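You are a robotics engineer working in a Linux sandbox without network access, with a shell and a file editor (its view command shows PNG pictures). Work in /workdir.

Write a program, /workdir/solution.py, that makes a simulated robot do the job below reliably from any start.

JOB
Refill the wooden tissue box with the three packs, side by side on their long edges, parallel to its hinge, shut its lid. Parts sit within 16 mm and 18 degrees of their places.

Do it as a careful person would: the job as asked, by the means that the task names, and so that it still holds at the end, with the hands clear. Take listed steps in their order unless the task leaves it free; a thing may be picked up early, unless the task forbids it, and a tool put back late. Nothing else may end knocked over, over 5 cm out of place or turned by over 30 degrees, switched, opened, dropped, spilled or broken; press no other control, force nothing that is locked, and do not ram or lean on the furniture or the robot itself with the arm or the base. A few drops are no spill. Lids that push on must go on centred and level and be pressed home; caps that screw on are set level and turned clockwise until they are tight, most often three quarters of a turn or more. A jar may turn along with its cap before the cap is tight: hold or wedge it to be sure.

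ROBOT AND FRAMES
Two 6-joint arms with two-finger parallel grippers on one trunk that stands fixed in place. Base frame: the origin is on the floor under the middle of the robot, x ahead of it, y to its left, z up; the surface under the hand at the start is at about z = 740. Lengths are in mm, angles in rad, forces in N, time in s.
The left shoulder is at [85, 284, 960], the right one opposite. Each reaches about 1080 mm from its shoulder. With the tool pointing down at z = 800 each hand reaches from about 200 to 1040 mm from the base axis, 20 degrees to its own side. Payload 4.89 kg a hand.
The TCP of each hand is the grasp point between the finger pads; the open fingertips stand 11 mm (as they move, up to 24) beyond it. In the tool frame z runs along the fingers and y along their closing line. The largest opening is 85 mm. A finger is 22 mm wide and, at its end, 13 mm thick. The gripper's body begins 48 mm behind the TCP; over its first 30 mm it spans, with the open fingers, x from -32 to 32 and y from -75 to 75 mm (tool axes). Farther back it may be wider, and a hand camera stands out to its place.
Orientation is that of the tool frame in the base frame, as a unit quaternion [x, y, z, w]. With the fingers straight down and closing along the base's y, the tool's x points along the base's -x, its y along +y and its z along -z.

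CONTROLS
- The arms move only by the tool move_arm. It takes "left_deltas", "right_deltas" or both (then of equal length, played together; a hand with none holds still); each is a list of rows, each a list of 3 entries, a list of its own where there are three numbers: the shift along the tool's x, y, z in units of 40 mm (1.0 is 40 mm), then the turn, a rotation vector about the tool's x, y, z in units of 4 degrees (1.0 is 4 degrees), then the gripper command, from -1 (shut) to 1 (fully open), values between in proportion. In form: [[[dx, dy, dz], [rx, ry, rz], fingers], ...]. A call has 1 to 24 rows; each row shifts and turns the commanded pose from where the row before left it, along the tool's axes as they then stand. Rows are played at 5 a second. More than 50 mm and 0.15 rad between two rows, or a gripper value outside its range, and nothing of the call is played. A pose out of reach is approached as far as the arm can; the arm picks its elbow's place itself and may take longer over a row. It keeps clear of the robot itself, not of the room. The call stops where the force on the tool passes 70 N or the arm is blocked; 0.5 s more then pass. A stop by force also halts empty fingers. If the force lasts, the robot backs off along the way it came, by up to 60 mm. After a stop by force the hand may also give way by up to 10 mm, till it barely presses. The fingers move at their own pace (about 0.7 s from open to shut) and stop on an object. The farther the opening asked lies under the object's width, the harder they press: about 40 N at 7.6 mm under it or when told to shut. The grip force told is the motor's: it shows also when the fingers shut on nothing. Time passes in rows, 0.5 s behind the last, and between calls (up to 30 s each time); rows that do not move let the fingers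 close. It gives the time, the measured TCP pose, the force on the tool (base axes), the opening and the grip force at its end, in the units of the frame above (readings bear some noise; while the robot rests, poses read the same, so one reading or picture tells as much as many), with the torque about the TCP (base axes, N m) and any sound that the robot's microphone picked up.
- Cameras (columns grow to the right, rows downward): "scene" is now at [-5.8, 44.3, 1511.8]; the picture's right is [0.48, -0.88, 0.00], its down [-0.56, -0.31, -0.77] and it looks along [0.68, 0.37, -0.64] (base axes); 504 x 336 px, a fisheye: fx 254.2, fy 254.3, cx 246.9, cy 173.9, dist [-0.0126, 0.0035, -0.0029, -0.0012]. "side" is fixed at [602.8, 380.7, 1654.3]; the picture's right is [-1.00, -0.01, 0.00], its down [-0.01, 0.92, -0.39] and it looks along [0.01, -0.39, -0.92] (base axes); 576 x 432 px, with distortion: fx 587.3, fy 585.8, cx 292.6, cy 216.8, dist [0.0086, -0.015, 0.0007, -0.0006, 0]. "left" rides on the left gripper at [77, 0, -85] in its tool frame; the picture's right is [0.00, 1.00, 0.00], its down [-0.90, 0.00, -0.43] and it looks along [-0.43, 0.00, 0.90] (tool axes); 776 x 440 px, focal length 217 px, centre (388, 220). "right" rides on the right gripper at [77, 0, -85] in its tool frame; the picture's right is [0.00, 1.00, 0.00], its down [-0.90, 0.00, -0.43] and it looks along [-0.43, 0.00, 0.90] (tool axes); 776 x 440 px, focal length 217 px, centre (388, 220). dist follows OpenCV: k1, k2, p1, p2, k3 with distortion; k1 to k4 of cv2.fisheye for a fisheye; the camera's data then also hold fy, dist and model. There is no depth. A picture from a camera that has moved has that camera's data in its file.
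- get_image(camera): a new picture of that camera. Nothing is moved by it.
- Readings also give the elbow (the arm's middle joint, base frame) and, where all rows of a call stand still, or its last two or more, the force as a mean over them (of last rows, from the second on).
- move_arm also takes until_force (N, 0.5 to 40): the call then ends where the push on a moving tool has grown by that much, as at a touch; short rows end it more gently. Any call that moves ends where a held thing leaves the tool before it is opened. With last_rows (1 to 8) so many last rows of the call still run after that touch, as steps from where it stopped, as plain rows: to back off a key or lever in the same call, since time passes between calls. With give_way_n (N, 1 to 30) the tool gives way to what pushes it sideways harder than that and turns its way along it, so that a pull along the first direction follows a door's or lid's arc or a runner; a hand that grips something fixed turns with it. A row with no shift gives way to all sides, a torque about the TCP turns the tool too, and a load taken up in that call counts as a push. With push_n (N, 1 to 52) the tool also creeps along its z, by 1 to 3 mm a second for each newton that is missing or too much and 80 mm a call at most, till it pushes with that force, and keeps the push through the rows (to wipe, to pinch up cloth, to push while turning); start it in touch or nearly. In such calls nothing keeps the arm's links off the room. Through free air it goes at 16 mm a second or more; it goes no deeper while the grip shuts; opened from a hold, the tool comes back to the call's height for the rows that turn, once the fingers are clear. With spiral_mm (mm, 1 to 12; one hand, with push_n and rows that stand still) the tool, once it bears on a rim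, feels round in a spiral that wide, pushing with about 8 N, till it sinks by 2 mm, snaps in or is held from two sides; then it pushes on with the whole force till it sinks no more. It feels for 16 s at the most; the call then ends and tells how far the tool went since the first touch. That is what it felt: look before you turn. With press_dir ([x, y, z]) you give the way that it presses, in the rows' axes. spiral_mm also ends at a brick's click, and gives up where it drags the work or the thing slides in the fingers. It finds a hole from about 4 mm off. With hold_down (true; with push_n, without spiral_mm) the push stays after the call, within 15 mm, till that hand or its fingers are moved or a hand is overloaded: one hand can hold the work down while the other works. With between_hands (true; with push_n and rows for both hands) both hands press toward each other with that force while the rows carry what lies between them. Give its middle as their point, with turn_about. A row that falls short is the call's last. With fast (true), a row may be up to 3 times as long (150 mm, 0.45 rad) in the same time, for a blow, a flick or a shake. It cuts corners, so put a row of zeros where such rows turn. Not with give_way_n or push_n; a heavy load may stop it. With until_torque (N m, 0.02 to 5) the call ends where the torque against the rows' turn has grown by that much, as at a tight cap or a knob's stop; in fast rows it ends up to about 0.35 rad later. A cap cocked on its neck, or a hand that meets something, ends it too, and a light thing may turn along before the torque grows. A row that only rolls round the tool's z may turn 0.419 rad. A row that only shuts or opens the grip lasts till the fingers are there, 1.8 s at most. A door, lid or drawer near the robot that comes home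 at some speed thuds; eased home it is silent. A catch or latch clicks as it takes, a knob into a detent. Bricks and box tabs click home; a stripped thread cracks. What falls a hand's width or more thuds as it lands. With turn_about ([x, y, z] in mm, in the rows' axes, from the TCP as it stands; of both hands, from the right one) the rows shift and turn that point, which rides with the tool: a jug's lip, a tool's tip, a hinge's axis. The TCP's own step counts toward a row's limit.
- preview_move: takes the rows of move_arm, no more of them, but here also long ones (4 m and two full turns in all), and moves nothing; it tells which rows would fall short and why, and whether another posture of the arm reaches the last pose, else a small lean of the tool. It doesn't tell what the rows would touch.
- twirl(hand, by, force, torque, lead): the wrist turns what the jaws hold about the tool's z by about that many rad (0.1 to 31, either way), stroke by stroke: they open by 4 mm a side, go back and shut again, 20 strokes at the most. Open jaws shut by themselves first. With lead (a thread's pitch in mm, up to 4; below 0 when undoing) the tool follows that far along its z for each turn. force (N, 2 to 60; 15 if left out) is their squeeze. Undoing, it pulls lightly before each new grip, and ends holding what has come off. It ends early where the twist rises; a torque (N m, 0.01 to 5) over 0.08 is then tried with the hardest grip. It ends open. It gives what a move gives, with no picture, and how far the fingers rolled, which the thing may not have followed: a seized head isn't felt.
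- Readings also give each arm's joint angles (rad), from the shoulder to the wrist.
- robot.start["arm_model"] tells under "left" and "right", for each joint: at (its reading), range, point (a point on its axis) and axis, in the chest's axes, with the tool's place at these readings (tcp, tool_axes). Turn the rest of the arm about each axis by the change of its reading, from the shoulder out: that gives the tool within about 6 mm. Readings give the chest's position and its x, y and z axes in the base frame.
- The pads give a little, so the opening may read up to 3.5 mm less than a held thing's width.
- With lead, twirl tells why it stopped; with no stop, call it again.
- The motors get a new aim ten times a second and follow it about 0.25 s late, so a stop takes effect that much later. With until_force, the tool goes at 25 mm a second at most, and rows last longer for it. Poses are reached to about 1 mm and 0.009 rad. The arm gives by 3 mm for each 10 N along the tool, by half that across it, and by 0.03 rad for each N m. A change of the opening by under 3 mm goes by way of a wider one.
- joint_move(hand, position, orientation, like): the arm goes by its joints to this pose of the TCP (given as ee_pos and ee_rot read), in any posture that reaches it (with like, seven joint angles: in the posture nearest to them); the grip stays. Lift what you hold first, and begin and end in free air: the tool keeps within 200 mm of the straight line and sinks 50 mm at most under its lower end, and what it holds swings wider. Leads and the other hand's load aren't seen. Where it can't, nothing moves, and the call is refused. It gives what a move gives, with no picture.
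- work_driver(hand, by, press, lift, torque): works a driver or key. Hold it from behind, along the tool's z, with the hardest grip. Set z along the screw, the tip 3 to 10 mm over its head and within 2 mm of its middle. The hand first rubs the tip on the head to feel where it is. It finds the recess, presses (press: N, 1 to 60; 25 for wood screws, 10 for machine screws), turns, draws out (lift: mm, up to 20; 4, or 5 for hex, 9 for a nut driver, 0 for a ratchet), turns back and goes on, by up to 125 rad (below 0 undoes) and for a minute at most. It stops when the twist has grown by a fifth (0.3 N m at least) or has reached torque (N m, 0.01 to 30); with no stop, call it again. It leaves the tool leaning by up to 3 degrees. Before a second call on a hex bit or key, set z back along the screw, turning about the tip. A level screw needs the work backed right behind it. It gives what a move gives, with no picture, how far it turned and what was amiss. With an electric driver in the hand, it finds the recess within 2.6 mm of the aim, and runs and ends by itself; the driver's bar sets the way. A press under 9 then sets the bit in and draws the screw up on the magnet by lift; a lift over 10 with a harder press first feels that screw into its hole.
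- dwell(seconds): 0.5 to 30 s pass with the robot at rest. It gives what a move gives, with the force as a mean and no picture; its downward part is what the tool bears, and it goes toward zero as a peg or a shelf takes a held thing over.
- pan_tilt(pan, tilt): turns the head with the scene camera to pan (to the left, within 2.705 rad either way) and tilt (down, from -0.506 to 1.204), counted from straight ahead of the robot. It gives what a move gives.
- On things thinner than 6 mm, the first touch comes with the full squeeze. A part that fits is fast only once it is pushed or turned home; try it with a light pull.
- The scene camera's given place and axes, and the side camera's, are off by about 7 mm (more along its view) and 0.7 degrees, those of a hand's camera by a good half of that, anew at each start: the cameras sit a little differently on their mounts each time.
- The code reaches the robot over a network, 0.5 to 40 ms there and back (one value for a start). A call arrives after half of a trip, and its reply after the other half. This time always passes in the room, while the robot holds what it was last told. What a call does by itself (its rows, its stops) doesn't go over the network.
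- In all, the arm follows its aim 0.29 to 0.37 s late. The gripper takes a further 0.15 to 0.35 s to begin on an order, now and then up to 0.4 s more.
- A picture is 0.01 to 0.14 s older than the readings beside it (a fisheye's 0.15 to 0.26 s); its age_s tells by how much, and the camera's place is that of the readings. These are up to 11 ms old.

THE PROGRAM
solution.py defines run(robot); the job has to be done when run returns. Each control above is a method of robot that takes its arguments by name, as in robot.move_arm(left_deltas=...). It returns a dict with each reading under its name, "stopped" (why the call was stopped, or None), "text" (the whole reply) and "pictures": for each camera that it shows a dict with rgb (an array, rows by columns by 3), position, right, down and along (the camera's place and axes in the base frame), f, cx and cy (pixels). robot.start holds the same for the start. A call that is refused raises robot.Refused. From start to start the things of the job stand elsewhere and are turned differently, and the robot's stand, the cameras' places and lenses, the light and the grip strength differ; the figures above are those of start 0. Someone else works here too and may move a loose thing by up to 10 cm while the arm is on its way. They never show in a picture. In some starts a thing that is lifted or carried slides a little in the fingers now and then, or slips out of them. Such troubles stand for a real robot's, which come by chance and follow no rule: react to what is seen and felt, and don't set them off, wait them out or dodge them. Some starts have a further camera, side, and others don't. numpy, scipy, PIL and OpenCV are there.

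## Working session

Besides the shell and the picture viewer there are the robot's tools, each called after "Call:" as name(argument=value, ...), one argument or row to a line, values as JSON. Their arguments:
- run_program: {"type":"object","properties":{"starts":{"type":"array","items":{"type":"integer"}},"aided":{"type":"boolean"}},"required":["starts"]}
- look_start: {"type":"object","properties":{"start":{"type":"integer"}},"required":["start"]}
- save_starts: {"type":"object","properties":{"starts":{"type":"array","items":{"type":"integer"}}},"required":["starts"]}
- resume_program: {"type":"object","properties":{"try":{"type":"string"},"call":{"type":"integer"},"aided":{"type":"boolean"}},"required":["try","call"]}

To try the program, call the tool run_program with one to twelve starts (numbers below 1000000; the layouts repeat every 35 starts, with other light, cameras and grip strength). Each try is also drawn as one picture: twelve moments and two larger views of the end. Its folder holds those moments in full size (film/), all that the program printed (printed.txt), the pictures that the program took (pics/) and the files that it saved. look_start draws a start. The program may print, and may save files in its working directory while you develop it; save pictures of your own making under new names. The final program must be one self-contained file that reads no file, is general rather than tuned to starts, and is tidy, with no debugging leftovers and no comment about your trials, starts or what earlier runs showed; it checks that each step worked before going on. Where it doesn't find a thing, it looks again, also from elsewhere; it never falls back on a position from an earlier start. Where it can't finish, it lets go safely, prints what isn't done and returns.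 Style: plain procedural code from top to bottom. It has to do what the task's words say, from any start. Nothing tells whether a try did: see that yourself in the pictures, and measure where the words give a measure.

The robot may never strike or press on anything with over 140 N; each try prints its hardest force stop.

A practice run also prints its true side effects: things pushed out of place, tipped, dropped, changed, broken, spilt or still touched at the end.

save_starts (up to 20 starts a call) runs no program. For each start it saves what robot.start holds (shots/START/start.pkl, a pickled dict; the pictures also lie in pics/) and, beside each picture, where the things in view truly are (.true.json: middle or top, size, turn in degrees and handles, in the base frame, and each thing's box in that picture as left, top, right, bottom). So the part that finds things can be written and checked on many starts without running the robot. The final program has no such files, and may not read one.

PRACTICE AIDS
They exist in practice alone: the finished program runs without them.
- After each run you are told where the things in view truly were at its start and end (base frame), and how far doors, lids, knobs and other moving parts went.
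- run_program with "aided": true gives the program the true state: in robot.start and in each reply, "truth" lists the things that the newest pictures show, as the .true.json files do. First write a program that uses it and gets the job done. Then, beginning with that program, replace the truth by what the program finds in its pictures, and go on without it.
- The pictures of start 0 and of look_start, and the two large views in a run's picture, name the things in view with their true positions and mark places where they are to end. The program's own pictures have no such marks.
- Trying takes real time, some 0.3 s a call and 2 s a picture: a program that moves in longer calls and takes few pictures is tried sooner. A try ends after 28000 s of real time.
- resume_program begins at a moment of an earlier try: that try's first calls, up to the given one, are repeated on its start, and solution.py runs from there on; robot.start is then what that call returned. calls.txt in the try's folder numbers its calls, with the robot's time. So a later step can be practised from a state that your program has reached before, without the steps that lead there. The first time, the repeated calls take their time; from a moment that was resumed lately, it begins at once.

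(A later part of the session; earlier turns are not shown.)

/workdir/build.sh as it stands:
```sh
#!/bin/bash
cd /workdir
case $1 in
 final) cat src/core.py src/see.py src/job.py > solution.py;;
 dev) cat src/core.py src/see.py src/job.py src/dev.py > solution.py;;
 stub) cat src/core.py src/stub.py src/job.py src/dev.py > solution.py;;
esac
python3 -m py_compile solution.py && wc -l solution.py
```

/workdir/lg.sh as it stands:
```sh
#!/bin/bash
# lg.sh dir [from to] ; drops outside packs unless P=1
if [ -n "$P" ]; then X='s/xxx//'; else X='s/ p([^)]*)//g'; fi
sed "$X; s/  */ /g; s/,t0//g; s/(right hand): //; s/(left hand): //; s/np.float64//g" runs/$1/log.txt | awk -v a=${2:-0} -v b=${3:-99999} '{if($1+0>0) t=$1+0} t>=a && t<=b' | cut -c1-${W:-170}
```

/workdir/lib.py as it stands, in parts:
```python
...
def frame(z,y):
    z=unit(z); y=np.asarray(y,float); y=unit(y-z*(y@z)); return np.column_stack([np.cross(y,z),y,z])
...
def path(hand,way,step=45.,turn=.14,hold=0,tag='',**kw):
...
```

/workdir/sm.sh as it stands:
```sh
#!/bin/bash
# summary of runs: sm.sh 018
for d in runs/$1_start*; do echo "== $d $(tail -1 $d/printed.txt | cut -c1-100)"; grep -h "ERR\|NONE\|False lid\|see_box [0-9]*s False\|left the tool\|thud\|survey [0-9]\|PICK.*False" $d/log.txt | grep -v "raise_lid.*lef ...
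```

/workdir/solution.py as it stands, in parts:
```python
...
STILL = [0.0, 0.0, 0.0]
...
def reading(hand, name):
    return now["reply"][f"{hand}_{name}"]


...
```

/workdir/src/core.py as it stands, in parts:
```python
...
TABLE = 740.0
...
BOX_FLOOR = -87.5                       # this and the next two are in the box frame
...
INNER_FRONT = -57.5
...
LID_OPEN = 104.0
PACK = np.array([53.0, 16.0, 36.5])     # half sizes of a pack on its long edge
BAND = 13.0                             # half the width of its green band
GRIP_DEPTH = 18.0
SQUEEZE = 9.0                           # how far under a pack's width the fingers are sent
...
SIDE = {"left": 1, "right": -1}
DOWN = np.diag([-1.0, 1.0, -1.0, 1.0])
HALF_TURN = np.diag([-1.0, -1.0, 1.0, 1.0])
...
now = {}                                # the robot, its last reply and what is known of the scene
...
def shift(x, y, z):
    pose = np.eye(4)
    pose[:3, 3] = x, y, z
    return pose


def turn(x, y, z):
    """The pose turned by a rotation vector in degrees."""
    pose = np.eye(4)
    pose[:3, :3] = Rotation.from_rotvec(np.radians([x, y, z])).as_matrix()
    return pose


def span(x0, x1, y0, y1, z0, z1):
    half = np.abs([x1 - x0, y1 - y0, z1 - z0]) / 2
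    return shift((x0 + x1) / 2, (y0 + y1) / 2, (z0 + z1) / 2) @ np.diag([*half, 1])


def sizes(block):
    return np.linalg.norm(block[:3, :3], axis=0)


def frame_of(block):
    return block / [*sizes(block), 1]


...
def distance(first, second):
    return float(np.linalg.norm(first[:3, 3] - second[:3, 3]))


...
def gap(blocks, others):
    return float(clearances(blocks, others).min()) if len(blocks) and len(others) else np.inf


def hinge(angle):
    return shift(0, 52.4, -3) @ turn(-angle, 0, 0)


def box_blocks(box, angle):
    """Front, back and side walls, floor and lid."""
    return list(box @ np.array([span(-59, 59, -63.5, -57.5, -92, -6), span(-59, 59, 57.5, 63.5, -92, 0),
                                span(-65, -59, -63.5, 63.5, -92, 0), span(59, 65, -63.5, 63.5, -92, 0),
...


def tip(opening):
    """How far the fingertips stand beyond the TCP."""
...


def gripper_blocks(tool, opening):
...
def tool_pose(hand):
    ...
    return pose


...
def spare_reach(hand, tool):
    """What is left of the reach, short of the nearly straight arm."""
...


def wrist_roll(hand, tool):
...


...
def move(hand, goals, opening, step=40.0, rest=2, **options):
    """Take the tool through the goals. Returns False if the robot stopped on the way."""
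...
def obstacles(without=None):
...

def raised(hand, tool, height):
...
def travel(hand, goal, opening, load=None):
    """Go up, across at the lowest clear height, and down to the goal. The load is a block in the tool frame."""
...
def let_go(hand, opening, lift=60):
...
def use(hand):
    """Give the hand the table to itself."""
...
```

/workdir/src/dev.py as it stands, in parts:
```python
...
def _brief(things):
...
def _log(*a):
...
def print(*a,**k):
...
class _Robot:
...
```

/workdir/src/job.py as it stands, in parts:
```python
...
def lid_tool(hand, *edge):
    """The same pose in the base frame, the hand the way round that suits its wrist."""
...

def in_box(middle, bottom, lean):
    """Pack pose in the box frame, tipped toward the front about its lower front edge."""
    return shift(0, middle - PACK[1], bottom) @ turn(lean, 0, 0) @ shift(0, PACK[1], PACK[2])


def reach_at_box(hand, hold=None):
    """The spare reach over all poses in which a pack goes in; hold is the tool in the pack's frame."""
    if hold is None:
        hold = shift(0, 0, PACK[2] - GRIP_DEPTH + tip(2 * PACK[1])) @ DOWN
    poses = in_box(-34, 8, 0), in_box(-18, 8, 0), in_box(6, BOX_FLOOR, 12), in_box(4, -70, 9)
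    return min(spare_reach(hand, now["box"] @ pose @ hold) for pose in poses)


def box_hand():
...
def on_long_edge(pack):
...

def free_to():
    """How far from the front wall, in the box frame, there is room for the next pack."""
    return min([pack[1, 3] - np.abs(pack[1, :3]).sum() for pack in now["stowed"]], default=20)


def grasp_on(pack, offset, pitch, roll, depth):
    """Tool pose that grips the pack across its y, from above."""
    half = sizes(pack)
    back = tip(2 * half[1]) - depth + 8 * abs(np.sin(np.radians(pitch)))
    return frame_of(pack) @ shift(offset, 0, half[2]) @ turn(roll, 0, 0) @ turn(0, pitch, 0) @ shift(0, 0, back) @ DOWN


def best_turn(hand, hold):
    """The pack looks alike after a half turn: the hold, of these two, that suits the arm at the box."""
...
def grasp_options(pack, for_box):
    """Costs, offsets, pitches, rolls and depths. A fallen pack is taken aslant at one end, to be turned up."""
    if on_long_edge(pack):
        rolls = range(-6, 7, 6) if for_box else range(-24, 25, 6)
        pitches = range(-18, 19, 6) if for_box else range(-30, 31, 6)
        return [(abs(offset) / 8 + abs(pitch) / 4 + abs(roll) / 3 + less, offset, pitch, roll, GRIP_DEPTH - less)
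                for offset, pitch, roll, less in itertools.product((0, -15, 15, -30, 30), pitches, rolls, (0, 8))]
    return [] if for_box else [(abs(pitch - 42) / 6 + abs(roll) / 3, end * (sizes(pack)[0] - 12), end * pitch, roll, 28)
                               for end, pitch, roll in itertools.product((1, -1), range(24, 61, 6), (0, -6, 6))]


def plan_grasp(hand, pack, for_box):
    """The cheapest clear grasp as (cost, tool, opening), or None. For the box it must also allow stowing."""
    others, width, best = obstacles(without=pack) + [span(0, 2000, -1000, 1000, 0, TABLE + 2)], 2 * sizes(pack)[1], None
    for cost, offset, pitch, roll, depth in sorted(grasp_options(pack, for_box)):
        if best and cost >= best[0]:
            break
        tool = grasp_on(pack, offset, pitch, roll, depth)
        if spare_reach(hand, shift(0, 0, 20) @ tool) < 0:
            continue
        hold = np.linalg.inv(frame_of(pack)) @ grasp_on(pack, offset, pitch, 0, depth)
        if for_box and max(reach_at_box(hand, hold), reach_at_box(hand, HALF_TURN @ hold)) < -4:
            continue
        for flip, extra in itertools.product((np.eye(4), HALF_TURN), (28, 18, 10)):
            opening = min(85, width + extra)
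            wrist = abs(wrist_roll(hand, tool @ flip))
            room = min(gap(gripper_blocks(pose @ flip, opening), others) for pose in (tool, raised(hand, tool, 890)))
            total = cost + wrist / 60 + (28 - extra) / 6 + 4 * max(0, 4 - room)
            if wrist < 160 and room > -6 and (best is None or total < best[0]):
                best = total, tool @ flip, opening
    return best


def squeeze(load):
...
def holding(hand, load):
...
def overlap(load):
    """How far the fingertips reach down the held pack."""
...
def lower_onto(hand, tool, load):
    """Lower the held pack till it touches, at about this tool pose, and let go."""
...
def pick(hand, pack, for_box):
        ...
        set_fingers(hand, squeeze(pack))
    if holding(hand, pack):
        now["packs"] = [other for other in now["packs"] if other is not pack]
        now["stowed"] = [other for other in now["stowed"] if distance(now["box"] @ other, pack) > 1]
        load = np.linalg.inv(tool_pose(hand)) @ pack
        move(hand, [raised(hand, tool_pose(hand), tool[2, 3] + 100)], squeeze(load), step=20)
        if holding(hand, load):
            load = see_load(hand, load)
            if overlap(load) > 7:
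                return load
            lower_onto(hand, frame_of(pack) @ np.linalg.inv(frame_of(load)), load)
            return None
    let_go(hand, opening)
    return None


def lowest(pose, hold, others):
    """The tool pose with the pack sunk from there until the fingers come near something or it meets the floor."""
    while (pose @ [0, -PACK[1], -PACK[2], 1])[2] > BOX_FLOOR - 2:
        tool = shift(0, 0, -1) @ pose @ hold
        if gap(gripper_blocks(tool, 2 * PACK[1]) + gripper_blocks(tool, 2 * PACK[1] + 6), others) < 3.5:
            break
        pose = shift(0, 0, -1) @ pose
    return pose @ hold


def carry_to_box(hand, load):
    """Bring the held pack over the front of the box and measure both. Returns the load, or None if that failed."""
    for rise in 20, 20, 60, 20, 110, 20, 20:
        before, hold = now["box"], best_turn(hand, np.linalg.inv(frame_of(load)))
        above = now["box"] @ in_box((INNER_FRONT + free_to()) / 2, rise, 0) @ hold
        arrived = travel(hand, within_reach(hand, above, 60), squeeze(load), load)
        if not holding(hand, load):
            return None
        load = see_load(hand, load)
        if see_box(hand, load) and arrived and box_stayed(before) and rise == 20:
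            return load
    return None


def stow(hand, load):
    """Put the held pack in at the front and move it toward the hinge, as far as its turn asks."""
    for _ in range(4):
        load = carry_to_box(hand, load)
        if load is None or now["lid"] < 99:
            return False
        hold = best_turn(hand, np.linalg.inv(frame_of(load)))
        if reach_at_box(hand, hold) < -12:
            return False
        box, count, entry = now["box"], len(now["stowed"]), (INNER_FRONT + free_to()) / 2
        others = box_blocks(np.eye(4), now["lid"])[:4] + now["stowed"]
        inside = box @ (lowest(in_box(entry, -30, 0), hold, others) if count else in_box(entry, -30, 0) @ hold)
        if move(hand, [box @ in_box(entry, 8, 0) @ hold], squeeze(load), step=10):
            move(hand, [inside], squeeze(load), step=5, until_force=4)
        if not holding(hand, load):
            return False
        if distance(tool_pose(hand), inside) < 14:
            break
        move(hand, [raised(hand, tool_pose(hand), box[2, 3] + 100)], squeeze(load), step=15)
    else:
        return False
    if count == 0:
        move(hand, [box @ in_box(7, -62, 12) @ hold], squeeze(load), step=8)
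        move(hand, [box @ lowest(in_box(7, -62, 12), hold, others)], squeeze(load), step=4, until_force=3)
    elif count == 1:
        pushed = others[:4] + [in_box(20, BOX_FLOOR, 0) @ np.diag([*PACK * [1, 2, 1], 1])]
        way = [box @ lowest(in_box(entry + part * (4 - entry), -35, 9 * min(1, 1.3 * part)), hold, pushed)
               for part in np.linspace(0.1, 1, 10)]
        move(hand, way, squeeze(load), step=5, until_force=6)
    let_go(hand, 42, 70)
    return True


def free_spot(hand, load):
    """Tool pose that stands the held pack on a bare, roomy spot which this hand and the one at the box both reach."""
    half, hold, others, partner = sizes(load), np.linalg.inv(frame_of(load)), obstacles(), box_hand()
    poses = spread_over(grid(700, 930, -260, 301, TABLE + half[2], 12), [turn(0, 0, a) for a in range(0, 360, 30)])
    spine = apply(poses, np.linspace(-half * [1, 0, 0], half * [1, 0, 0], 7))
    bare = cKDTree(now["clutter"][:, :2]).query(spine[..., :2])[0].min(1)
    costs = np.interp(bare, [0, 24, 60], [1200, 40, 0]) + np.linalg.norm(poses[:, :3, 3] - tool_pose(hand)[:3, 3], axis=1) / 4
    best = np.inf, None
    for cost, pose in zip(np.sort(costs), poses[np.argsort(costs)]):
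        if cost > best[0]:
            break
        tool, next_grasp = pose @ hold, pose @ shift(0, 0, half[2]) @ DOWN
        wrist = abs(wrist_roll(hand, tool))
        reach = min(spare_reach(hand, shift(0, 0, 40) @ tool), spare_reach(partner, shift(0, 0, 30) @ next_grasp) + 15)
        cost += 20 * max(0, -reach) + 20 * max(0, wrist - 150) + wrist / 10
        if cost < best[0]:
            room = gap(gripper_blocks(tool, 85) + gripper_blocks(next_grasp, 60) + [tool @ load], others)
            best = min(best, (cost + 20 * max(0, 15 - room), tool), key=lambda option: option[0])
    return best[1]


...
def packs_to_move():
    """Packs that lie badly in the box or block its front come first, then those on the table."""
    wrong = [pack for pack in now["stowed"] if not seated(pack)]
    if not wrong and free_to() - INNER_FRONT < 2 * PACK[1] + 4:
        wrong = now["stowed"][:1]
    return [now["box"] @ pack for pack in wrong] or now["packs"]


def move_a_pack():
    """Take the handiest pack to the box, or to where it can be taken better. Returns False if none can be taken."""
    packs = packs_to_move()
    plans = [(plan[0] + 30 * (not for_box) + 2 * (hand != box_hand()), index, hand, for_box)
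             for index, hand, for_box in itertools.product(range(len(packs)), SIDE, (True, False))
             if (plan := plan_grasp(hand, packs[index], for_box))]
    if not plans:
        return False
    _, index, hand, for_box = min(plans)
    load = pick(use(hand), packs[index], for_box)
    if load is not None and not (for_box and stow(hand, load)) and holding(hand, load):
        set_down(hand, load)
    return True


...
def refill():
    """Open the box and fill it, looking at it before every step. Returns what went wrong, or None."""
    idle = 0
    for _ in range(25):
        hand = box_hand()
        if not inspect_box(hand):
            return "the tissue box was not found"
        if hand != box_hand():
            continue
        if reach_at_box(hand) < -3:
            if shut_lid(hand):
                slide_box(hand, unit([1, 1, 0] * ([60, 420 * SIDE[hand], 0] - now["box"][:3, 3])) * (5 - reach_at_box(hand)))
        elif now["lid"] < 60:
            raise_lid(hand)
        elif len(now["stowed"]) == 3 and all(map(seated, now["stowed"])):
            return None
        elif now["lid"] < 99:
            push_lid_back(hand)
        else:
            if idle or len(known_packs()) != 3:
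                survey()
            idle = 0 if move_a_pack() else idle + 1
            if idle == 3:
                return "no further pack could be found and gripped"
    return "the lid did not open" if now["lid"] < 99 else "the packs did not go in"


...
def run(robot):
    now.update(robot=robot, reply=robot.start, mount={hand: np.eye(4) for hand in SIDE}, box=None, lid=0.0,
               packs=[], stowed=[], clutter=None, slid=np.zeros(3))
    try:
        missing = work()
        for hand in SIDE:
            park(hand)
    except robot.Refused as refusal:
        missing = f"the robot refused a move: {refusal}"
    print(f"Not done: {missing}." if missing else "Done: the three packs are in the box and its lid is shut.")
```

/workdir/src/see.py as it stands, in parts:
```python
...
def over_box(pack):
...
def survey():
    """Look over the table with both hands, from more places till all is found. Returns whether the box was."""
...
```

```bash
cd /workdir && export OMP_NUM_THREADS=1 OPENBLAS_NUM_THREADS=1 && cp src/job.py src/job_019.py && python3 - <<'E'
s=open('src/job.py').read()
def rep(a,b,n=1):
    global s
    assert s.count(a)==n,(a,s.count(a))
    s=s.replace(a,b)
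rep('''    poses = in_box(-34, 8, 0), in_box(-18, 8, 0), in_box(6, BOX_FLOOR, 12), in_box(4, -70, 9)
''','''    poses = in_box(-34, 8, 0), in_box(-18, 8, 0), in_box(23, BOX_FLOOR, 18), in_box(4, -70, 9)
''')
rep('''def grasp_on(pack''','''def entry():
    """Where the next pack goes in: as far back as the lid allows, if that leaves room for the fingers."""
    return min(-19, max((INNER_FRONT + free_to()) / 2, free_to() - PACK[1] - 11))


def grasp_on(pack''')
rep('''in_box((INNER_FRONT + free_to()) / 2, rise, 0)''','''in_box(entry(), rise, 0)''')
rep('''        box, count, entry = now["box"], len(now["stowed"]), (INNER_FRONT + free_to()) / 2
''','''        box, count, slot = now["box"], len(now["stowed"]), entry()
''')
rep('''(lowest(in_box(entry, -30, 0), hold, others) if count else in_box(entry, -30, 0) @ hold)''','''(lowest(in_box(slot, -30, 0), hold, others) if count else in_box(slot, -30, 0) @ hold)''')
rep('''[box @ in_box(entry, 8, 0) @ hold]''','''[box @ in_box(slot, 8, 0) @ hold]''')
rep('''in_box(7, -62, 12)''','''in_box(23, -66, 18)''',2)
rep('''in_box(entry + part * (4 - entry), -35''','''in_box(slot + part * (4 - slot), -35''')
rep('''itertools.product((0, -15, 15, -30, 30), pitches, rolls, (0, 8))]''','''itertools.product(range(-42, 43, 14), pitches, rolls, (0, 8))]''')
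rep('''    others, width, best = obstacles(without=pack) + [span(0, 2000, -1000, 1000, 0, TABLE + 2)], 2 * sizes(pack)[1], None
''','''    others, width, best = obstacles(without=pack) + [span(0, 2000, -1000, 1000, 0, TABLE + 2)], 2 * sizes(pack)[1], None
    least_room = -6 if over_box(pack) else 1        # in the box the fingertips may have to wedge in
''')
rep('''        if spare_reach(hand, shift(0, 0, 20) @ tool) < 0:
            continue
''','''        if spare_reach(hand, shift(0, 0, 20) @ tool) < 0 or any(distance(tool, miss) < 12 for miss in now["misses"]):
            continue
''')
rep('''if wrist < 160 and room > -6 and''','''if wrist < 160 and room > least_room and''')
rep('''            lower_onto(hand, frame_of(pack) @ np.linalg.inv(frame_of(load)), load)
            return None
    let_go(hand, opening)
    return None
''','''            lower_onto(hand, frame_of(pack) @ np.linalg.inv(frame_of(load)), load)
            return None
    else:
        now["misses"].append(tool)
    let_go(hand, opening)
    return None


def nudge(pack):
    """Push a hemmed-in pack over the table with shut fingers, to free one end. Returns whether there was a way."""
    others, pushes = obstacles(without=pack), []
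    heading = np.degrees(np.arctan2(pack[1, 1], pack[0, 1]))
    for hand, quarter, pitch, flip in itertools.product(SIDE, range(4), range(-30, 31, 10), (np.eye(4), HALF_TURN)):
        course = shift(*pack[:2, 3], TABLE + 22) @ turn(0, 0, heading + 90 * quarter)
        half = np.abs(course[:3, 1] @ pack[:3, :3]).sum()
        start, end = (course @ shift(0, y - half - 14, 0) @ turn(0, pitch, 0) @ DOWN @ shift(0, 0, -tip(0)) @ flip
                      for y in (-10, 45))
        way = raised(hand, start, 900), start, end
        if (all(gap(gripper_blocks(pose, 0), others) > 2 and abs(wrist_roll(hand, pose)) < 160 for pose in way)
                and min(spare_reach(hand, pose) for pose in way) >= 0
                and gap([shift(*45 * course[:3, 1]) @ pack], others) > -3):
            freed = gap([course @ shift(0, half + 45, 0)], others)
            pushes.append((abs(pitch) / 3 + abs(wrist_roll(hand, start)) / 30 - min(freed, 50), hand, way))
    if not pushes:
        return False
    _, hand, (above, start, end) = min(pushes, key=lambda push: push[0])
    if travel(use(hand), above, 0) and move(hand, [start], 0, step=5, until_force=4):
        move(hand, [end], 0, step=5, until_force=4)
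        move(hand, [start], 0, step=10)
    let_go(hand, 0, 100)
    now["misses"] = []
    survey()
    return True
''')
rep('''            idle = 0 if move_a_pack() else idle + 1
''','''            idle = 0 if move_a_pack() or idle and any(map(nudge, packs_to_move())) else idle + 1
''')
rep('''packs=[], stowed=[], clutter=None,''','''packs=[], stowed=[], misses=[], clutter=None,''')
open('src/job.py','w').write(s)
E
./build.sh dev
```

```text
1229 solution.py
```

Call:
run_program(
  starts=[49,58,63,59],
  aided=true,
)

```text
start 49: the program ran to its end; ended at 214 s after 94 calls; force stops 0; side effects: none; picture: runs/022_start49/film.png
truly, at the start (base frame, mm): wooden tissue box middle [742.0, -240.0, 786.0], turned 121.0 degrees; tissue pack middle [678.0, 43.0, 776.0], turned -88.0 degrees; tissue pack middle [814.0, 103.0, 780.0], turned -85.0 degrees; tissue pack middle [842.0, -58.0, 776.0], turned -16.0 degrees; tissue box lid middle [746.0, -238.0, 829.0], turned to -0.0 degrees (shut 0.0, open 104.0); yellow dish cloth middle [846.0, -514.0, 762.0]
truly, at the end (base frame, mm): wooden tissue box middle [740.0, -242.0, 786.0], turned 123.0 degrees; tissue pack middle [736.0, -244.0, 781.0], turned 122.0 degrees; tissue pack middle [764.0, -223.0, 781.0], turned 120.0 degrees; tissue pack middle [709.0, -262.0, 781.0], turned -58.0 degrees; red checked tea towel middle [790.0, 438.0, 759.0]; tissue box lid middle [744.0, -240.0, 829.0], turned to -0.0 degrees (shut 0.0, open 104.0); yellow dish cloth middle [846.0, -514.0, 762.0]; bamboo linen crate middle [850.0, -540.0, 765.0], turned -90.0 degrees
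truly, parts that move: tissue box lid turns from 0 (shut) to 104 (open) degrees: -0 at the start, -0 to 104 on the way, -0 at the end
Done: the three packs are in the box and its lid is shut.

start 58: the program ran to its end; ended at 250 s after 113 calls; force stops 0; side effects: none; picture: runs/022_start58/film.png
truly, at the start (base frame, mm): wooden tissue box middle [845.0, -111.0, 786.0], turned 101.0 degrees; tissue pack middle [664.0, 80.0, 776.0], turned -45.0 degrees; tissue pack middle [826.0, 218.0, 780.0], turned -101.0 degrees; tissue pack middle [865.0, 48.0, 776.0], turned -124.0 degrees; tissue box lid middle [849.0, -111.0, 829.0], turned to -0.0 degrees (shut 0.0, open 104.0)
truly, at the end (base frame, mm): wooden tissue box middle [838.0, -115.0, 786.0], turned 102.0 degrees; tissue pack middle [802.0, -124.0, 781.0], turned 102.0 degrees; tissue pack middle [874.0, -112.0, 781.0], turned -78.0 degrees; tissue pack middle [834.0, -117.0, 781.0], turned -79.0 degrees; red checked tea towel middle [790.0, 538.0, 759.0]; yellow dish cloth middle [846.0, -414.0, 762.0]; bamboo linen crate middle [850.0, -440.0, 765.0], turned -90.0 degrees
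truly, parts that move: tissue box lid turns from 0 (shut) to 104 (open) degrees: -0 at the start, -0 to 104 on the way, -0 at the end
Done: the three packs are in the box and its lid is shut.

start 63: the program ran to its end; ended at 319 s after 133 calls; force stops 0; side effects: none; picture: runs/022_start63/film.png
truly, at the start (base frame, mm): wooden tissue box middle [895.0, -153.0, 786.0], turned 106.0 degrees; tissue pack middle [780.0, 180.0, 776.0], turned -88.0 degrees; tissue pack middle [942.0, 206.0, 780.0], turned -100.0 degrees; tissue pack middle [873.0, 24.0, 776.0], turned 47.0 degrees; tissue box lid middle [899.0, -152.0, 829.0], turned to -0.0 degrees (shut 0.0, open 104.0); yellow dish cloth middle [946.0, -414.0, 762.0]
truly, at the end (base frame, mm): wooden tissue box middle [884.0, -159.0, 786.0], turned 108.0 degrees; tissue pack middle [879.0, -159.0, 781.0], turned 108.0 degrees; tissue pack middle [918.0, -147.0, 781.0], turned 108.0 degrees; tissue pack middle [848.0, -170.0, 781.0], turned -72.0 degrees
truly, parts that move: tissue box lid turns from 0 (shut) to 104 (open) degrees: -0 at the start, -0 to 104 on the way, -0 at the end
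Done: the three packs are in the box and its lid is shut.

start 59: the program ran to its end; ended at 866 s after 277 calls; force stops 0; side effects: none; picture: runs/022_start59/film.png
truly, at the start (base frame, mm): wooden tissue box middle [868.0, -148.0, 786.0], turned -10.0 degrees; tissue pack middle [823.0, 191.0, 780.0], turned 83.0 degrees; tissue pack middle [802.0, 25.0, 776.0], turned 108.0 degrees; tissue pack middle [931.0, 187.0, 780.0], turned -90.0 degrees; tissue box lid middle [867.0, -152.0, 829.0], turned to -0.0 degrees (shut 0.0, open 104.0); yellow dish cloth middle [896.0, -414.0, 762.0]; bamboo linen crate middle [900.0, -440.0, 765.0], turned -90.0 degrees; red checked tea towel middle [840.0, 538.0, 759.0]; blue stock tray middle [865.0, 187.0, 748.0], turned -90.0 degrees
truly, at the end (base frame, mm): wooden tissue box middle [881.0, -103.0, 786.0], turned -14.0 degrees; tissue pack middle [866.0, -142.0, 781.0], turned -14.0 degrees; tissue pack middle [886.0, -80.0, 781.0], turned 166.0 degrees; tissue pack middle [931.0, 187.0, 780.0], turned -90.0 degrees; red checked tea towel middle [840.0, 538.0, 759.0]
truly, parts that move: tissue box lid turns from 0 (shut) to 104 (open) degrees: -0 at the start, -0 to 104 on the way, 104 at the end
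Not done: 2 of 3 packs are in place and the job is not finished: the packs did not go in.
```

```bash
cd /workdir && ./sm.sh 022; ./lg.sh 022_start59 40 190
```

```text
== runs/022_start49 Done: the three packs are in the box and its lid is shut.
 v21 see_box 1s True (741,-242,832,-5) lid 100 in (1,6,-51,-0,h73) (-1,38,-51,-2,h73) e4.4 ERR
== runs/022_start58 Done: the three packs are in the box and its lid is shut.
== runs/022_start59 Not done: 2 of 3 packs are in place and the job is not finished: the packs did not go in.
 122.2 r carry_to_box.travel [ 864 -165 963] e24.1 o22.8/0.2 F1.5 box(865,-147,786,-10) lid 104.0 in(-2,-33,781,-4) in(0,21,781,1) STOP row 24 (right hand): the held thing left the tool; the
 PICK right (857,-175,781,-14,h73) False
== runs/022_start63 Done: the three packs are in the box and its lid is shut.
 PICK left (941,206,781,80,h73) False
 40.0 r raise_lid [ 865 -167 902] e2.2 o40.4/0.1 F1.5 box(866,-150,786,-9) lid 40.2 
 44.0 r raise_lid [ 872 -127 935] e1.2 o40.4/0.4 F0.6 box(866,-148,786,-9) lid 65.7 
 47.0 r raise_lid [ 869 -137 940] e0.8 o20.6/0.1 F0.4 box(866,-148,786,-9) lid 64.8 
 50.7 r raise_lid [882 -64 954] e1.8 o20.6/0.2 F1.1 box(865,-147,786,-10) lid 104.0 
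 52.9 r let_go.set_fingers [881 -64 954] e0.0 o26.2/0.0 F0.5 box(865,-147,786,-10) lid 104.0 
 54.6 r raise_lid.let_go [884 -63 994] e2.7 o26.2/0.2 F0.5 box(865,-147,786,-10) lid 104.0 
 57.5 r approach_box.travel [ 854 -207 974] e3.2 o60.4/0.1 F1.3 box(865,-147,786,-10) lid 104.0 
 v7 see_box 2s True (864,-147,832,-1) lid 104.0 in e0.7
 PICK right (800,24,777,-71,h73) True
 64.2 r pick.travel [804 28 886] e5.3 o60.4/0.0 F1.3 box(865,-147,786,-10) lid 104.0 
 v8 see_pack 1s (801,26,777,-72,h73) e1.6 all (801,26,777,-72,h73) (931,187,779,89,h73) (822,191,780,83,h73)
 67.3 r pick [800 24 855] e2.4 o60.4/0.0 F1.1 box(865,-147,786,-10) lid 104.0 
 70.0 r pick [801 27 819] e1.0 o60.4/0.1 F0.6 box(865,-147,786,-10) lid 104.0 
 72.4 r pick.set_fingers [801 27 819] e0.0 o32.1/25.5 F1.4 box(865,-147,786,-10) lid 104.0 
 74.5 r pick [802 26 917] e1.8 o32.1/25.7 F1.3 box(865,-147,786,-10) lid 104.0 
 v9 see_load 0s (-1,-1,42,0,h73) overlap 17.8 e1.9
 80.1 r carry_to_box.travel [ 859 -170 931] e5.7 o32.1/26.2 F1.0 box(865,-147,786,-10) lid 104.0 in(-1,-25,884,0,t1) 
 v10 see_load 0s (-1,0,46,0,t1,h73) overlap 13.4 e0.8
 v11 see_box 1s True (865,-147,832,-) lid 104.0 in e0.3
 83.2 r stow [ 860 -165 922] e1.0 o32.1/25.7 F0.2 box(865,-147,786,-10) lid 104.0 in(0,-18,876,1) 
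 85.9 r stow [ 861 -162 884] e3.7 o32.1/25.4 F1.0 box(865,-147,786,-10) lid 104.0 in(1,-15,838,1,t1) 
 88.0 r stow [ 864 -151 850] e1.3 o32.1/25.5 F0.4 box(865,-147,786,-10) lid 104.0 in(1,11,806,1,t19) 
 89.9 r stow [ 863 -150 834] e1.5 o32.1/25.7 F1.6 box(865,-147,786,-10) lid 104.0 in(0,11,790,1,t18) 
 92.2 r let_go.set_fingers [ 863 -150 835] e0.0 o42.3/1.2 F2.2 box(865,-147,786,-10) lid 104.0 in(1,14,784,1,t11) 
 94.2 r stow.let_go [ 861 -151 905] e1.8 o41.8/0.1 F0.6 box(865,-147,786,-10) lid 104.0 in(0,21,781,1) 
 96.5 r approach_box.travel [ 858 -203 975] e3.2 o59.7/0.1 F1.3 box(865,-147,786,-10) lid 104.0 in(0,21,781,1) 
 v12 see_box 3s True (864,-147,832,-1) lid 104.0 in (-0,22,-51,0,h73) e0.7
 PICK right (822,191,780,83,h73) True
 104.5 r pick.travel [807 168 892] e4.7 o59.7/0.1 F0.7 box(865,-147,786,-10) lid 104.0 in(0,21,781,1) 
 v13 see_pack 2s (824,192,778,82,h73) e2.1 all (934,187,779,88,h73) (824,192,778,82,h73)
 108.5 r pick [819 178 855] e2.6 o59.7/0.1 F1.3 box(865,-147,786,-10) lid 104.0 in(0,21,781,1) 
 111.2 r pick [823 191 820] e1.9 o59.7/0.2 F0.9 box(865,-147,786,-10) lid 104.0 in(0,21,781,1) 
 113.7 r pick.set_fingers [823 190 821] e0.0 o32.5/21.3 F2.5 box(865,-147,786,-10) lid 104.0 in(0,21,781,1) 
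 115.9 r pick [823 191 922] e0.9 o32.1/20.5 F0.8 box(865,-147,786,-10) lid 104.0 in(0,21,781,1) 
 v14 see_load 1s (16,0,48,0,t17,h73) overlap 7.9 e2.3
 122.2 r carry_to_box.travel [ 864 -165 963] e24.1 o22.8/0.2 F1.5 box(865,-147,786,-10) lid 104.0 in(-2,-33,781,-4) in(0,21,781,1) STOP row 24 the held thing left the too
 124.5 r approach_box.travel [ 854 -205 974] e1.3 o59.9/0.2 F0.6 box(865,-147,786,-10) lid 104.0 in(-2,-33,781,-4) in(0,21,781,1) 
 v15 see_box 3s True (864,-147,832,-1) lid 104.0 in (-2,-32,-51,-4,h73) (0,22,-51,1,h73) e0.8
 PICK right (857,-179,781,-14,h73) True
 143.9 r pick.travel [ 899 -188 893] e1.6 o59.9/0.0 F0.8 box(865,-147,786,-10) lid 104.0 in(-2,-33,781,-4) in(0,21,781,1) 
 v16 see_box 3s True (864,-147,832,-1) lid 104.0 in (-2,-33,-51,-3,h73) (0,21,-51,1,h73) e0.7
 v16 see_pack 3s (857,-179,781,-13,h73) e0.5 all (934,187,779,88,h73)
 151.1 r pick.travel [ 867 -192 902] e3.4 o59.9/0.0 F0.5 box(865,-147,786,-10) lid 104.0 in(-2,-33,781,-4) in(0,21,781,1) 
 v17 see_box 3s True (865,-147,832,-1) lid 104.0 in (-2,-33,-51,-4,h73) (-0,21,-51,1,h73) e0.0
 v17 see_pack 3s (858,-179,781,-14,h73) e0.6 all (934,187,779,88,h73)
 158.3 r pick.travel [ 899 -189 890] e2.6 o59.9/0.1 F0.5 box(865,-147,786,-10) lid 104.0 in(-2,-33,781,-4) in(0,21,781,1) 
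 v18 see_box 3s True (865,-147,832,-1) lid 104.0 in (-2,-32,-51,-3,h73) (0,22,-51,0,h73) e0.6
 v18 see_pack 3s (857,-178,781,-13,h73) e0.7 all (934,187,779,88,h73)
 165.3 r pick.travel [ 869 -190 901] e0.6 o59.9/0.2 F0.4 box(865,-147,786,-10) lid 104.0 in(-2,-33,781,-4) in(0,21,781,1) 
 v19 see_box 3s True (865,-147,832,-1) lid 104.0 in (-1,-33,-51,-3,h73) (0,21,-51,1,h73) e0.4
 v19 see_pack 3s (858,-179,781,-13,h73) e0.5 all (934,187,779,88,h73)
 172.2 r pick [ 857 -184 867] e0.9 o59.9/0.1 F0.5 box(865,-147,786,-10) lid 104.0 in(-2,-33,781,-4) in(0,21,781,1) 
 174.2 r pick [ 857 -180 848] e17.8 o59.9/0.2 F1.1 box(865,-147,786,-10) lid 104.0 in(-2,-33,781,-4) in(0,21,781,1) STOP row 7 the force on the tool changed by as muc 
 176.0 r let_go.set_fingers [ 856 -181 848] e0.0 o59.9/0.0 F1.4 box(865,-147,786,-10) lid 104.0 in(-2,-33,781,-4) in(0,21,781,1) 
 178.1 r pick.let_go [ 856 -180 908] e1.2 o59.9/0.1 F0.7 box(865,-147,786,-10) lid 104.0 in(-2,-33,781,-4) in(0,21,781,1) 
 180.2 r approach_box.travel [ 855 -206 976] e1.9 o59.9/0.1 F0.3 box(865,-147,786,-10) lid 104.0 in(-2,-33,781,-4) in(0,21,781,1) 
 v20 see_box 3s True (864,-147,832,-1) lid 104.0 in (-2,-32,-51,-4,h73) (0,22,-51,0,h73) e0.9
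 PICK right (857,-179,781,-14,h73) True
```

```bash
cd /workdir && for d in runs/017_* runs/018_* runs/019_* runs/022_*; do echo "$(basename $d): $(grep -h "PICK\|see_load\|left the tool" $d/log.txt | grep -v raise_lid | sed -E 's/.*PICK.*/|/; s/.*see_load.*,t([0-9]+),.*overlap ([-0-9.]+).*/\2(\1)/; s/^ *[0-9.]+ [lr] ([a-z_.]+).*left the tool.*/DROP:\1/' | tr '\n' ' ' | sed 's/(0)//g; s/(1)//g; s/| | | .*//')"; done
```

```text
017_start35: | 20.0 7.0 | 19.5 19.9(2) | 16.6 17.7 
017_start36: | 9.1(2) 8.0 | 19.8 19.3 | 19.1 19.4 
017_start37: | 19.7 19.9(2) | 16.9 17.9 | 8.8(18) 8.6(18) 
017_start38: | 18.6 18.2 | 13.4 | | 17.9 12.7 | 18.6 | 18.0 17.5 
018_start38: | 17.6 17.5 | 17.2 | 17.5(6) 17.5(6) | 16.5 | 18.3 15.2(3) 
018_start39: | 19.7(2) 19.7 | 20.8 17.9 | 10.1(6) 5.3(5) 
018_start40: | 19.2(2) 19.9 | 15.3(11) 15.9(11) | 19.1(6) 18.5(6) 
018_start41: | 19.4 18.9 | 18.0(2) 15.8 | 19.5(13) 18.6(14) 
018_start42: | 19.0 18.6 | 11.9 6.4 | 14.4(18) 12.3(21) 
018_start43: | 9.8 9.5 | 21.3 20.6 | 15.3(18) 15.1(16) 
018_start44: | 19.6 20.5 | 19.1(6) 3.9(4) | 16.4 18.8 | 17.8(6) 17.8(8) 
018_start45: | 18.4 19.2 | 17.2(14) 16.4(13) | 16.0(16) | 18.7 19.5 
019_start46: | 18.6 18.8 | 18.3 18.6 | 19.4(2) 20.0 
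019_start47: | 18.1 18.4 | 20.0 20.4 | 19.4 20.4 
019_start48: | 12.0 13.7 | -1.2(5) | 16.9(6) 17.0(6) | 12.8(19) 13.1(19) 
019_start49: | 20.1 DROP:carry_to_box.travel | 16.7 12.3 | 19.2(5) DROP:carry_to_box.travel | 21.9 16.4 
019_start50: | 10.9(4) 10.0 | 19.0 14.3 | 18.9 18.6 
019_start51: | 17.8 18.5 | 18.1 18.8 | DROP:pick | 17.6(3) 18.6(3) 
019_start52: | 17.5 18.6 | 16.7(19) 14.0(15) | 18.7(13) | 17.7 14.2 
019_start53: | 19.2(3) 18.9 DROP:stow | 19.5 16.6(3) | 17.1 12.9 
019_start54: | 20.5 21.2 | 18.7 18.0 | 19.8(6) 15.2(5) 
019_start55: | 15.2(21) 15.5(21) | 17.9(21) 16.3(22) | 16.2(20) 12.3(17) 
019_start56: | 19.9 16.5 | 21.3(2) 20.9 | 18.2 12.5 
019_start57: | 22.3 22.2 | 19.0(2) 18.2 | 19.7 18.8 
022_start49: | 19.8 19.2 | 20.7 22.5 | 19.4(5) 20.4(5) 
022_start58: | 16.7 16.3 | 8.6(6) 9.1(6) | 15.3(18) 14.4(21) 
022_start59: | 17.8 13.4 | 7.9(17) DROP:carry_to_box.travel 
022_start63: | 16.7(6) 17.2(6) | 16.1(12) 15.7(11) | 17.6 | 18.5(2) 18.9 
```

```bash
cd /workdir
for d in runs/017_* runs/018_* runs/019_* runs/022_*; do echo -n "$(basename $d | cut -c10-): "; grep -h -B1 -A1 "let_go.set_fingers.*o4[12].*in(" $d/log.txt | head -3 | sed -E 's/.* (in\([^)]*\)).*/\1/' | tr '\n' ' '; echo; done
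```

```text
35: in(2,-1,784,-1,t12) in(2,1,783,0,t8) in(2,7,781,0,t0) 
36: in(1,-0,786,0,t12) in(1,7,781,0,t0) in(1,7,781,0,t0) 
37: in(2,-1,796,-1,t12) in(2,3,781,-1,t0) in(2,3,781,-1,t0) 
38: in(-1,-0,795,0,t13) in(-3,2,783,1,t4) in(-3,5,781,1,t0) 
38: in(-1,-2,794,0,t12) in(-3,1,783,1,t4) in(-3,3,781,1,t0) 
39: in(1,-1,794,0,t12) in(1,2,783,0,t6) in(1,6,781,0,t0) 
40: in(-1,-2,798,0,t12) in(-1,4,781,-1,t0) in(-1,4,781,-1,t0) 
41: in(-3,-2,794,-1,t11) in(-3,1,783,-1,t5) in(-3,5,781,-1,t0) 
42: in(0,0,795,0,t12) in(1,2,783,0,t4) in(1,5,781,0,t0) 
43: in(0,0,784,0,t12) in(-1,7,781,0,t0) in(-1,7,781,0,t0) 
44: in(1,-1,796,-2,t11) in(1,2,783,-1,t5) in(2,6,781,-1,t0) 
45: in(-1,-0,795,-1,t12) in(-1,4,783,-1,t5) in(-2,7,781,-1,t0) 
46: in(-0,-1,796,0,t13) in(-0,7,781,0,t0) in(-0,7,781,0,t0) 
47: in(-0,-1,796,-1,t12) in(0,3,783,-1,t6) in(-0,7,781,-1,t0) 
48: in(0,-1,790,0,t12) in(1,2,783,0,t7) in(1,7,781,0,t0) 
49: in(3,-2,788,-1,t12) in(2,1,783,-1,t7) in(2,6,781,-1,t0) 
50: in(1,-2,786,0,t12) in(2,1,783,0,t7) in(1,6,781,0,t0) 
51: in(1,-1,795,0,t12) in(1,7,781,0,t0) in(1,7,781,0,t0) 
52: in(0,0,794,0,t12) in(-1,4,783,-1,t6) in(-1,8,781,-1,t0) 
53: in(-4,7,781,-2,t0) in(-4,7,781,-2,t0) in(-4,7,781,-2,t0) 
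54: in(-0,-2,796,0,t12) in(-1,2,783,-1,t4) in(-2,4,781,-1,t0) 
55: in(1,-1,798,-2,t12) in(3,4,781,-1,t0) in(3,4,781,-1,t0) 
56: in(-1,9,782,0,t1) in(-1,9,781,0,t0) in(-1,9,781,0,t0) 
57: in(-1,-1,799,2,t12) in(-2,6,781,1,t0) in(-2,6,781,1,t0) 
49: in(0,14,785,-1,t18) in(-0,19,784,-1,t10) in(1,26,781,-1,t0) 
58: in(-1,10,791,0,t18) in(-1,16,784,0,t10) in(-2,23,781,0,t0) 
59: in(0,11,790,1,t18) in(1,14,784,1,t11) in(0,21,781,1,t0) 
63: in(0,11,790,-1,t18) in(1,16,784,0,t9) in(0,23,781,0,t0) 
```

```bash
cd /workdir && export OMP_NUM_THREADS=1 OPENBLAS_NUM_THREADS=1 && python3 - <<'E'
s=open('src/job.py').read()
def rep(a,b,n=1):
    global s
    assert s.count(a)==n,(a,s.count(a))
    s=s.replace(a,b)
def between(a,b,new):
    global s
    i=s.index(a);j=s.index(b,i)
    s=s[:i]+new+s[j:]
between('def in_box(','def reach_at_box','''def in_box(middle, bottom):
    """Pack pose in the box frame. Near the hinge it tips forward on its lower edge, to keep the hand off the lid."""
    lean = np.clip((middle + 15) / 2.2, 0, 20)
    return shift(0, middle - PACK[1], bottom) @ turn(lean, 0, 0) @ shift(0, PACK[1], PACK[2])


''')
rep('in_box(-34, 8, 0), in_box(-18, 8, 0), in_box(23, BOX_FLOOR, 18), in_box(4, -70, 9)','in_box(-34, 8), in_box(-18, 8), in_box(30, -72), in_box(4, -66)')
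between('def free_to(','def grasp_on','''def faces(pack):
    """Where a block in the box frame begins and ends, on the way from the front to the hinge."""
    half = np.abs(pack[1, :3]).sum()
    return pack[1, 3] - half, pack[1, 3] + half


def free_slot():
    """Both ends of the foremost gap that takes a pack and is not too near the lid, or None."""
    ends = [INNER_FRONT, *itertools.chain(*map(faces, now["stowed"])), -INNER_FRONT]
    return next(((front, back) for front, back in zip(ends[::2], ends[1::2])
                 if back - front > 2 * PACK[1] + 3 and front < -5), None)


def entry():
    """Where the next pack goes in: upright and far back if the gap allows, with room for the fingers."""
    front, back = free_slot()
    play = (back - front) / 2 - PACK[1]
    return np.clip(-19, front + PACK[1] + min(play, 4), back - PACK[1] - min(play, 11))


''')
between('def lowest(','def carry_to_box','''def lowest(middle, hold):
    """Tool pose with the pack sunk into the box until the fingers come near something or it meets the floor."""
    (front, back), top = free_slot(), BOX_FLOOR + 2 * PACK[2]
    others = box_blocks(np.eye(4), LID_OPEN) + [span(-53, 53, INNER_FRONT, front, BOX_FLOOR, top),
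                                                span(-53, 53, back, -INNER_FRONT, BOX_FLOOR, top)]
    for bottom in np.arange(-30, BOX_FLOOR + 5, -1):
        tool = in_box(middle, bottom) @ hold
        if gap(gripper_blocks(tool, 2 * PACK[1]) + gripper_blocks(tool, 2 * PACK[1] + 6), others) < 3.5:
            break
    return now["box"] @ tool


''')
rep('''    """Tool pose with the pack sunk into the box until the fingers come near something or it meets the floor."""''','''    """Tool pose with the pack sunk into the box until the hand comes near something, or the pack near the floor."""''')
rep('in_box(entry(), rise, 0)','in_box(entry(), rise)')
between('def stow(','def free_spot','''def stow(hand, load):
    """Put the held pack into the free gap and move it toward the hinge, as far as its turn asks."""
    for _ in range(4 if free_slot() else 0):
        load = carry_to_box(hand, load)
        if load is None or now["lid"] < 99:
            break
        hold = best_turn(hand, np.linalg.inv(frame_of(load)))
        if reach_at_box(hand, hold) < -12:
            break
        inside = lowest(entry(), hold)
        if move(hand, [now["box"] @ in_box(entry(), 8) @ hold], squeeze(load), step=10):
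            move(hand, [inside], squeeze(load), step=5, until_force=4)
        if not holding(hand, load):
            break
        if distance(tool_pose(hand), inside) < 20:
            if len(now["stowed"]) < 2:
                end = 30 if free_slot()[1] > 50 else 4
                way = [lowest(middle, hold) for middle in np.arange(end, entry(), -5)[::-1]]
                move(hand, way, squeeze(load), step=8, until_force=6)
            let_go(hand, 40, 70)
            return True
        move(hand, [raised(hand, tool_pose(hand), now["box"][2, 3] + 100)], squeeze(load), step=15)
    return False


def draw_forward(hand):
    """Pinch the foremost pack against the front wall, so that all the room lies behind it."""
    opening = faces(now["stowed"][0])[1] - INNER_FRONT + 14
    if not 48 < opening < 85 or not on_long_edge(now["stowed"][0]):
        return False
    if (travel(use(hand), lid_tool(hand, 0, 0, opening, -20, -4), opening)
            and move(hand, [lid_tool(hand, 0, 0, opening, 32, -4)], opening, step=5, until_force=4)):
        move(hand, [lid_tool(hand, 0, 0, 38, 32)], 33, step=2, rest=5)
    let_go(hand, 45, 70)
    return True


''')
rep('''    if not wrong and free_to() - INNER_FRONT < 2 * PACK[1] + 4:
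''','''    if not wrong and not free_slot():
''')
rep('''    """Take the handiest pack to the box, or to where it can be taken better. Returns False if none can be taken."""''','''    """Take the handiest pack to the box, or to where it can be taken better. Returns False if none can be moved."""''')
rep('''    if not plans:
        return False
    _, index''','''    if not plans:
        return any(draw_forward(box_hand()) if over_box(pack) else nudge(pack) for pack in packs)
    _, index''')
rep('''idle = 0 if move_a_pack() or idle and any(map(nudge, packs_to_move())) else idle + 1''','''idle = 0 if move_a_pack() else idle + 1''')
rep('''        for flip, extra in itertools.product((np.eye(4), HALF_TURN), (28, 18, 10)):
''','''        for flip, extra in itertools.product((np.eye(4), HALF_TURN), (28, 18, 9)):
''')
rep('''            room = min(gap(gripper_blocks(pose @ flip, opening), others) for pose in (tool, raised(hand, tool, 890)))
''','''            swept = (tool, width), (tool, opening), (raised(hand, tool, 890), opening)
            room = gap([block for pose, fingers in swept for block in gripper_blocks(pose @ flip, fingers)], others)
''')
rep('if overlap(load) > 7:','if overlap(load) > 9:')
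open('src/job.py','w').write(s)
c=open('src/core.py').read().replace('GRIP_DEPTH = 18.0','GRIP_DEPTH = 22.0');open('src/core.py','w').write(c)
E
./build.sh dev && cat > /tmp/c2.py <<'E'
import sys,time; sys.path.insert(0,'/workdir')
from solution import *
now.update(box=np.eye(4),lid=104,packs=[],misses=[])
P=lambda v: shift(0,v,-51)@np.diag([*PACK,1])
for depth in (22,12):
 hold=shift(0,0,PACK[2]-depth+tip(32))@DOWN
 for st in [],[30],[3,36],[-41.5,30],[-33],[-22],[-19],[-3],[-33,30]:
    now['stowed']=[P(v) for v in st]
    if not free_slot(): print(st,'none');continue
    end=30 if free_slot()[1]>50 else 4
    t=time.time()
    ms=[entry()]+(list(np.arange(end,entry(),-5)[::-1]) if len(st)<2 else [])
    print(depth,st,free_slot(),[(round(m),round((lowest(m,hold)@np.linalg.inv(hold)@[0,-16,-36.5,1])[2]-BOX_FLOOR)) for m in ms],round(time.time()-t,1))
E
python3 /tmp/c2.py | sed 's/np.float64//g'
```

```text
1247 solution.py
22 [] (-57.5, 57.5) [(-19, 20), (-15, 36), (-10, 34), (-5, 32), (0, 30), (5, 28), (10, 26), (15, 22), (20, 20), (25, 16), (30, 18)] 0.3
22 [30] (-57.5, (14.0)) [(-19, 26), (-16, 32), (-11, 34), (-6, 32), (-1, 30), (4, 28)] 0.1
22 [3, 36] (-57.5, (-13.0)) [(-35, 34)] 0.0
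22 [-41.5, 30] ((-25.5), (14.0)) [(-6, 32)] 0.0
22 [-33] ((-17.0), 57.5) [(3, 28), (5, 28), (10, 28), (15, 30), (20, 32), (25, 32), (30, 34)] 0.2
22 [-22] ((-6.0), 57.5) [(14, 30), (15, 30), (20, 32), (25, 32), (30, 34)] 0.1
[-19] none
22 [-3] (-57.5, (-19.0)) [(-38, 34), (-36, 34), (-31, 34), (-26, 34), (-21, 32), (-16, 32), (-11, 34), (-6, 32), (-1, 30), (4, 28)] 0.2
[-33, 30] none
12 [] (-57.5, 57.5) [(-19, 10), (-15, 26), (-10, 22), (-5, 20), (0, 16), (5, 12), (10, 8), (15, 6), (20, 6), (25, 6), (30, 6)] 0.4
12 [30] (-57.5, (14.0)) [(-19, 16), (-16, 22), (-11, 22), (-6, 20), (-1, 16), (4, 12)] 0.2
12 [3, 36] (-57.5, (-13.0)) [(-35, 24)] 0.0
12 [-41.5, 30] ((-25.5), (14.0)) [(-6, 20)] 0.0
12 [-33] ((-17.0), 57.5) [(3, 18), (5, 18), (10, 18), (15, 20), (20, 22), (25, 22), (30, 24)] 0.2
12 [-22] ((-6.0), 57.5) [(14, 20), (15, 20), (20, 22), (25, 22), (30, 24)] 0.1
[-19] none
12 [-3] (-57.5, (-19.0)) [(-38, 24), (-36, 24), (-31, 24), (-26, 24), (-21, 22), (-16, 22), (-11, 22), (-6, 20), (-1, 16), (4, 16)] 0.3
[-33, 30] none
```

```bash
cd /workdir && export OMP_NUM_THREADS=1 OPENBLAS_NUM_THREADS=1 && sed -i 's|(middle + 15) / 2.2|(middle + 17) / 2.3|' src/job.py && cat > src/x_drop.py <<'E'

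_X=dict(left=None,drops=0,rng=None)
LO,HI,MAXD,PROB=3,55,3,0.7
def _move_arm(s,**k):
    key=[x for x in k if x.endswith('_deltas')][0];rows=k[key];hand=key[:-7]
    if _X['rng'] is None: _X['rng']=np.random.default_rng(int(s.r.start['pictures']['scene']['rgb'].sum()))
    held=reading(hand,'gripper_force')>8 and reading(hand,'opening')>25 and abs((rows[0][2]+1)*42.5-23)<1
    if not held: _X['left']=None;return s.r.move_arm(**k)
    if _X['left'] is None: _X['left']=int(_X['rng'].integers(LO,HI)) if _X['drops']<MAXD and _X['rng'].random()<PROB else 999
    if _X['left']>=len(rows): _X['left']-=len(rows);return s.r.move_arm(**k)
    n=_X['left'];_X['left']=None;_X['drops']+=1
    new=(rows[:n]+[[r[0],r[1],37/42.5-1] for r in (rows[n:]+[[STILL,STILL,0]]*4)[:4]])[-24:]
    s.r.move_arm(**{key:new});r=s.r.move_arm(**{key:[[STILL,STILL,23/42.5-1]]*5})
    _log('   DROPPED',_brief(r.get('truth',[])))
    return {**r,'stopped':'row 0 (test): deliberate drop'}
_Robot.move_arm=_move_arm
E
./build.sh dev && cat src/x_drop.py >> solution.py
```

```text
1247 solution.py
```

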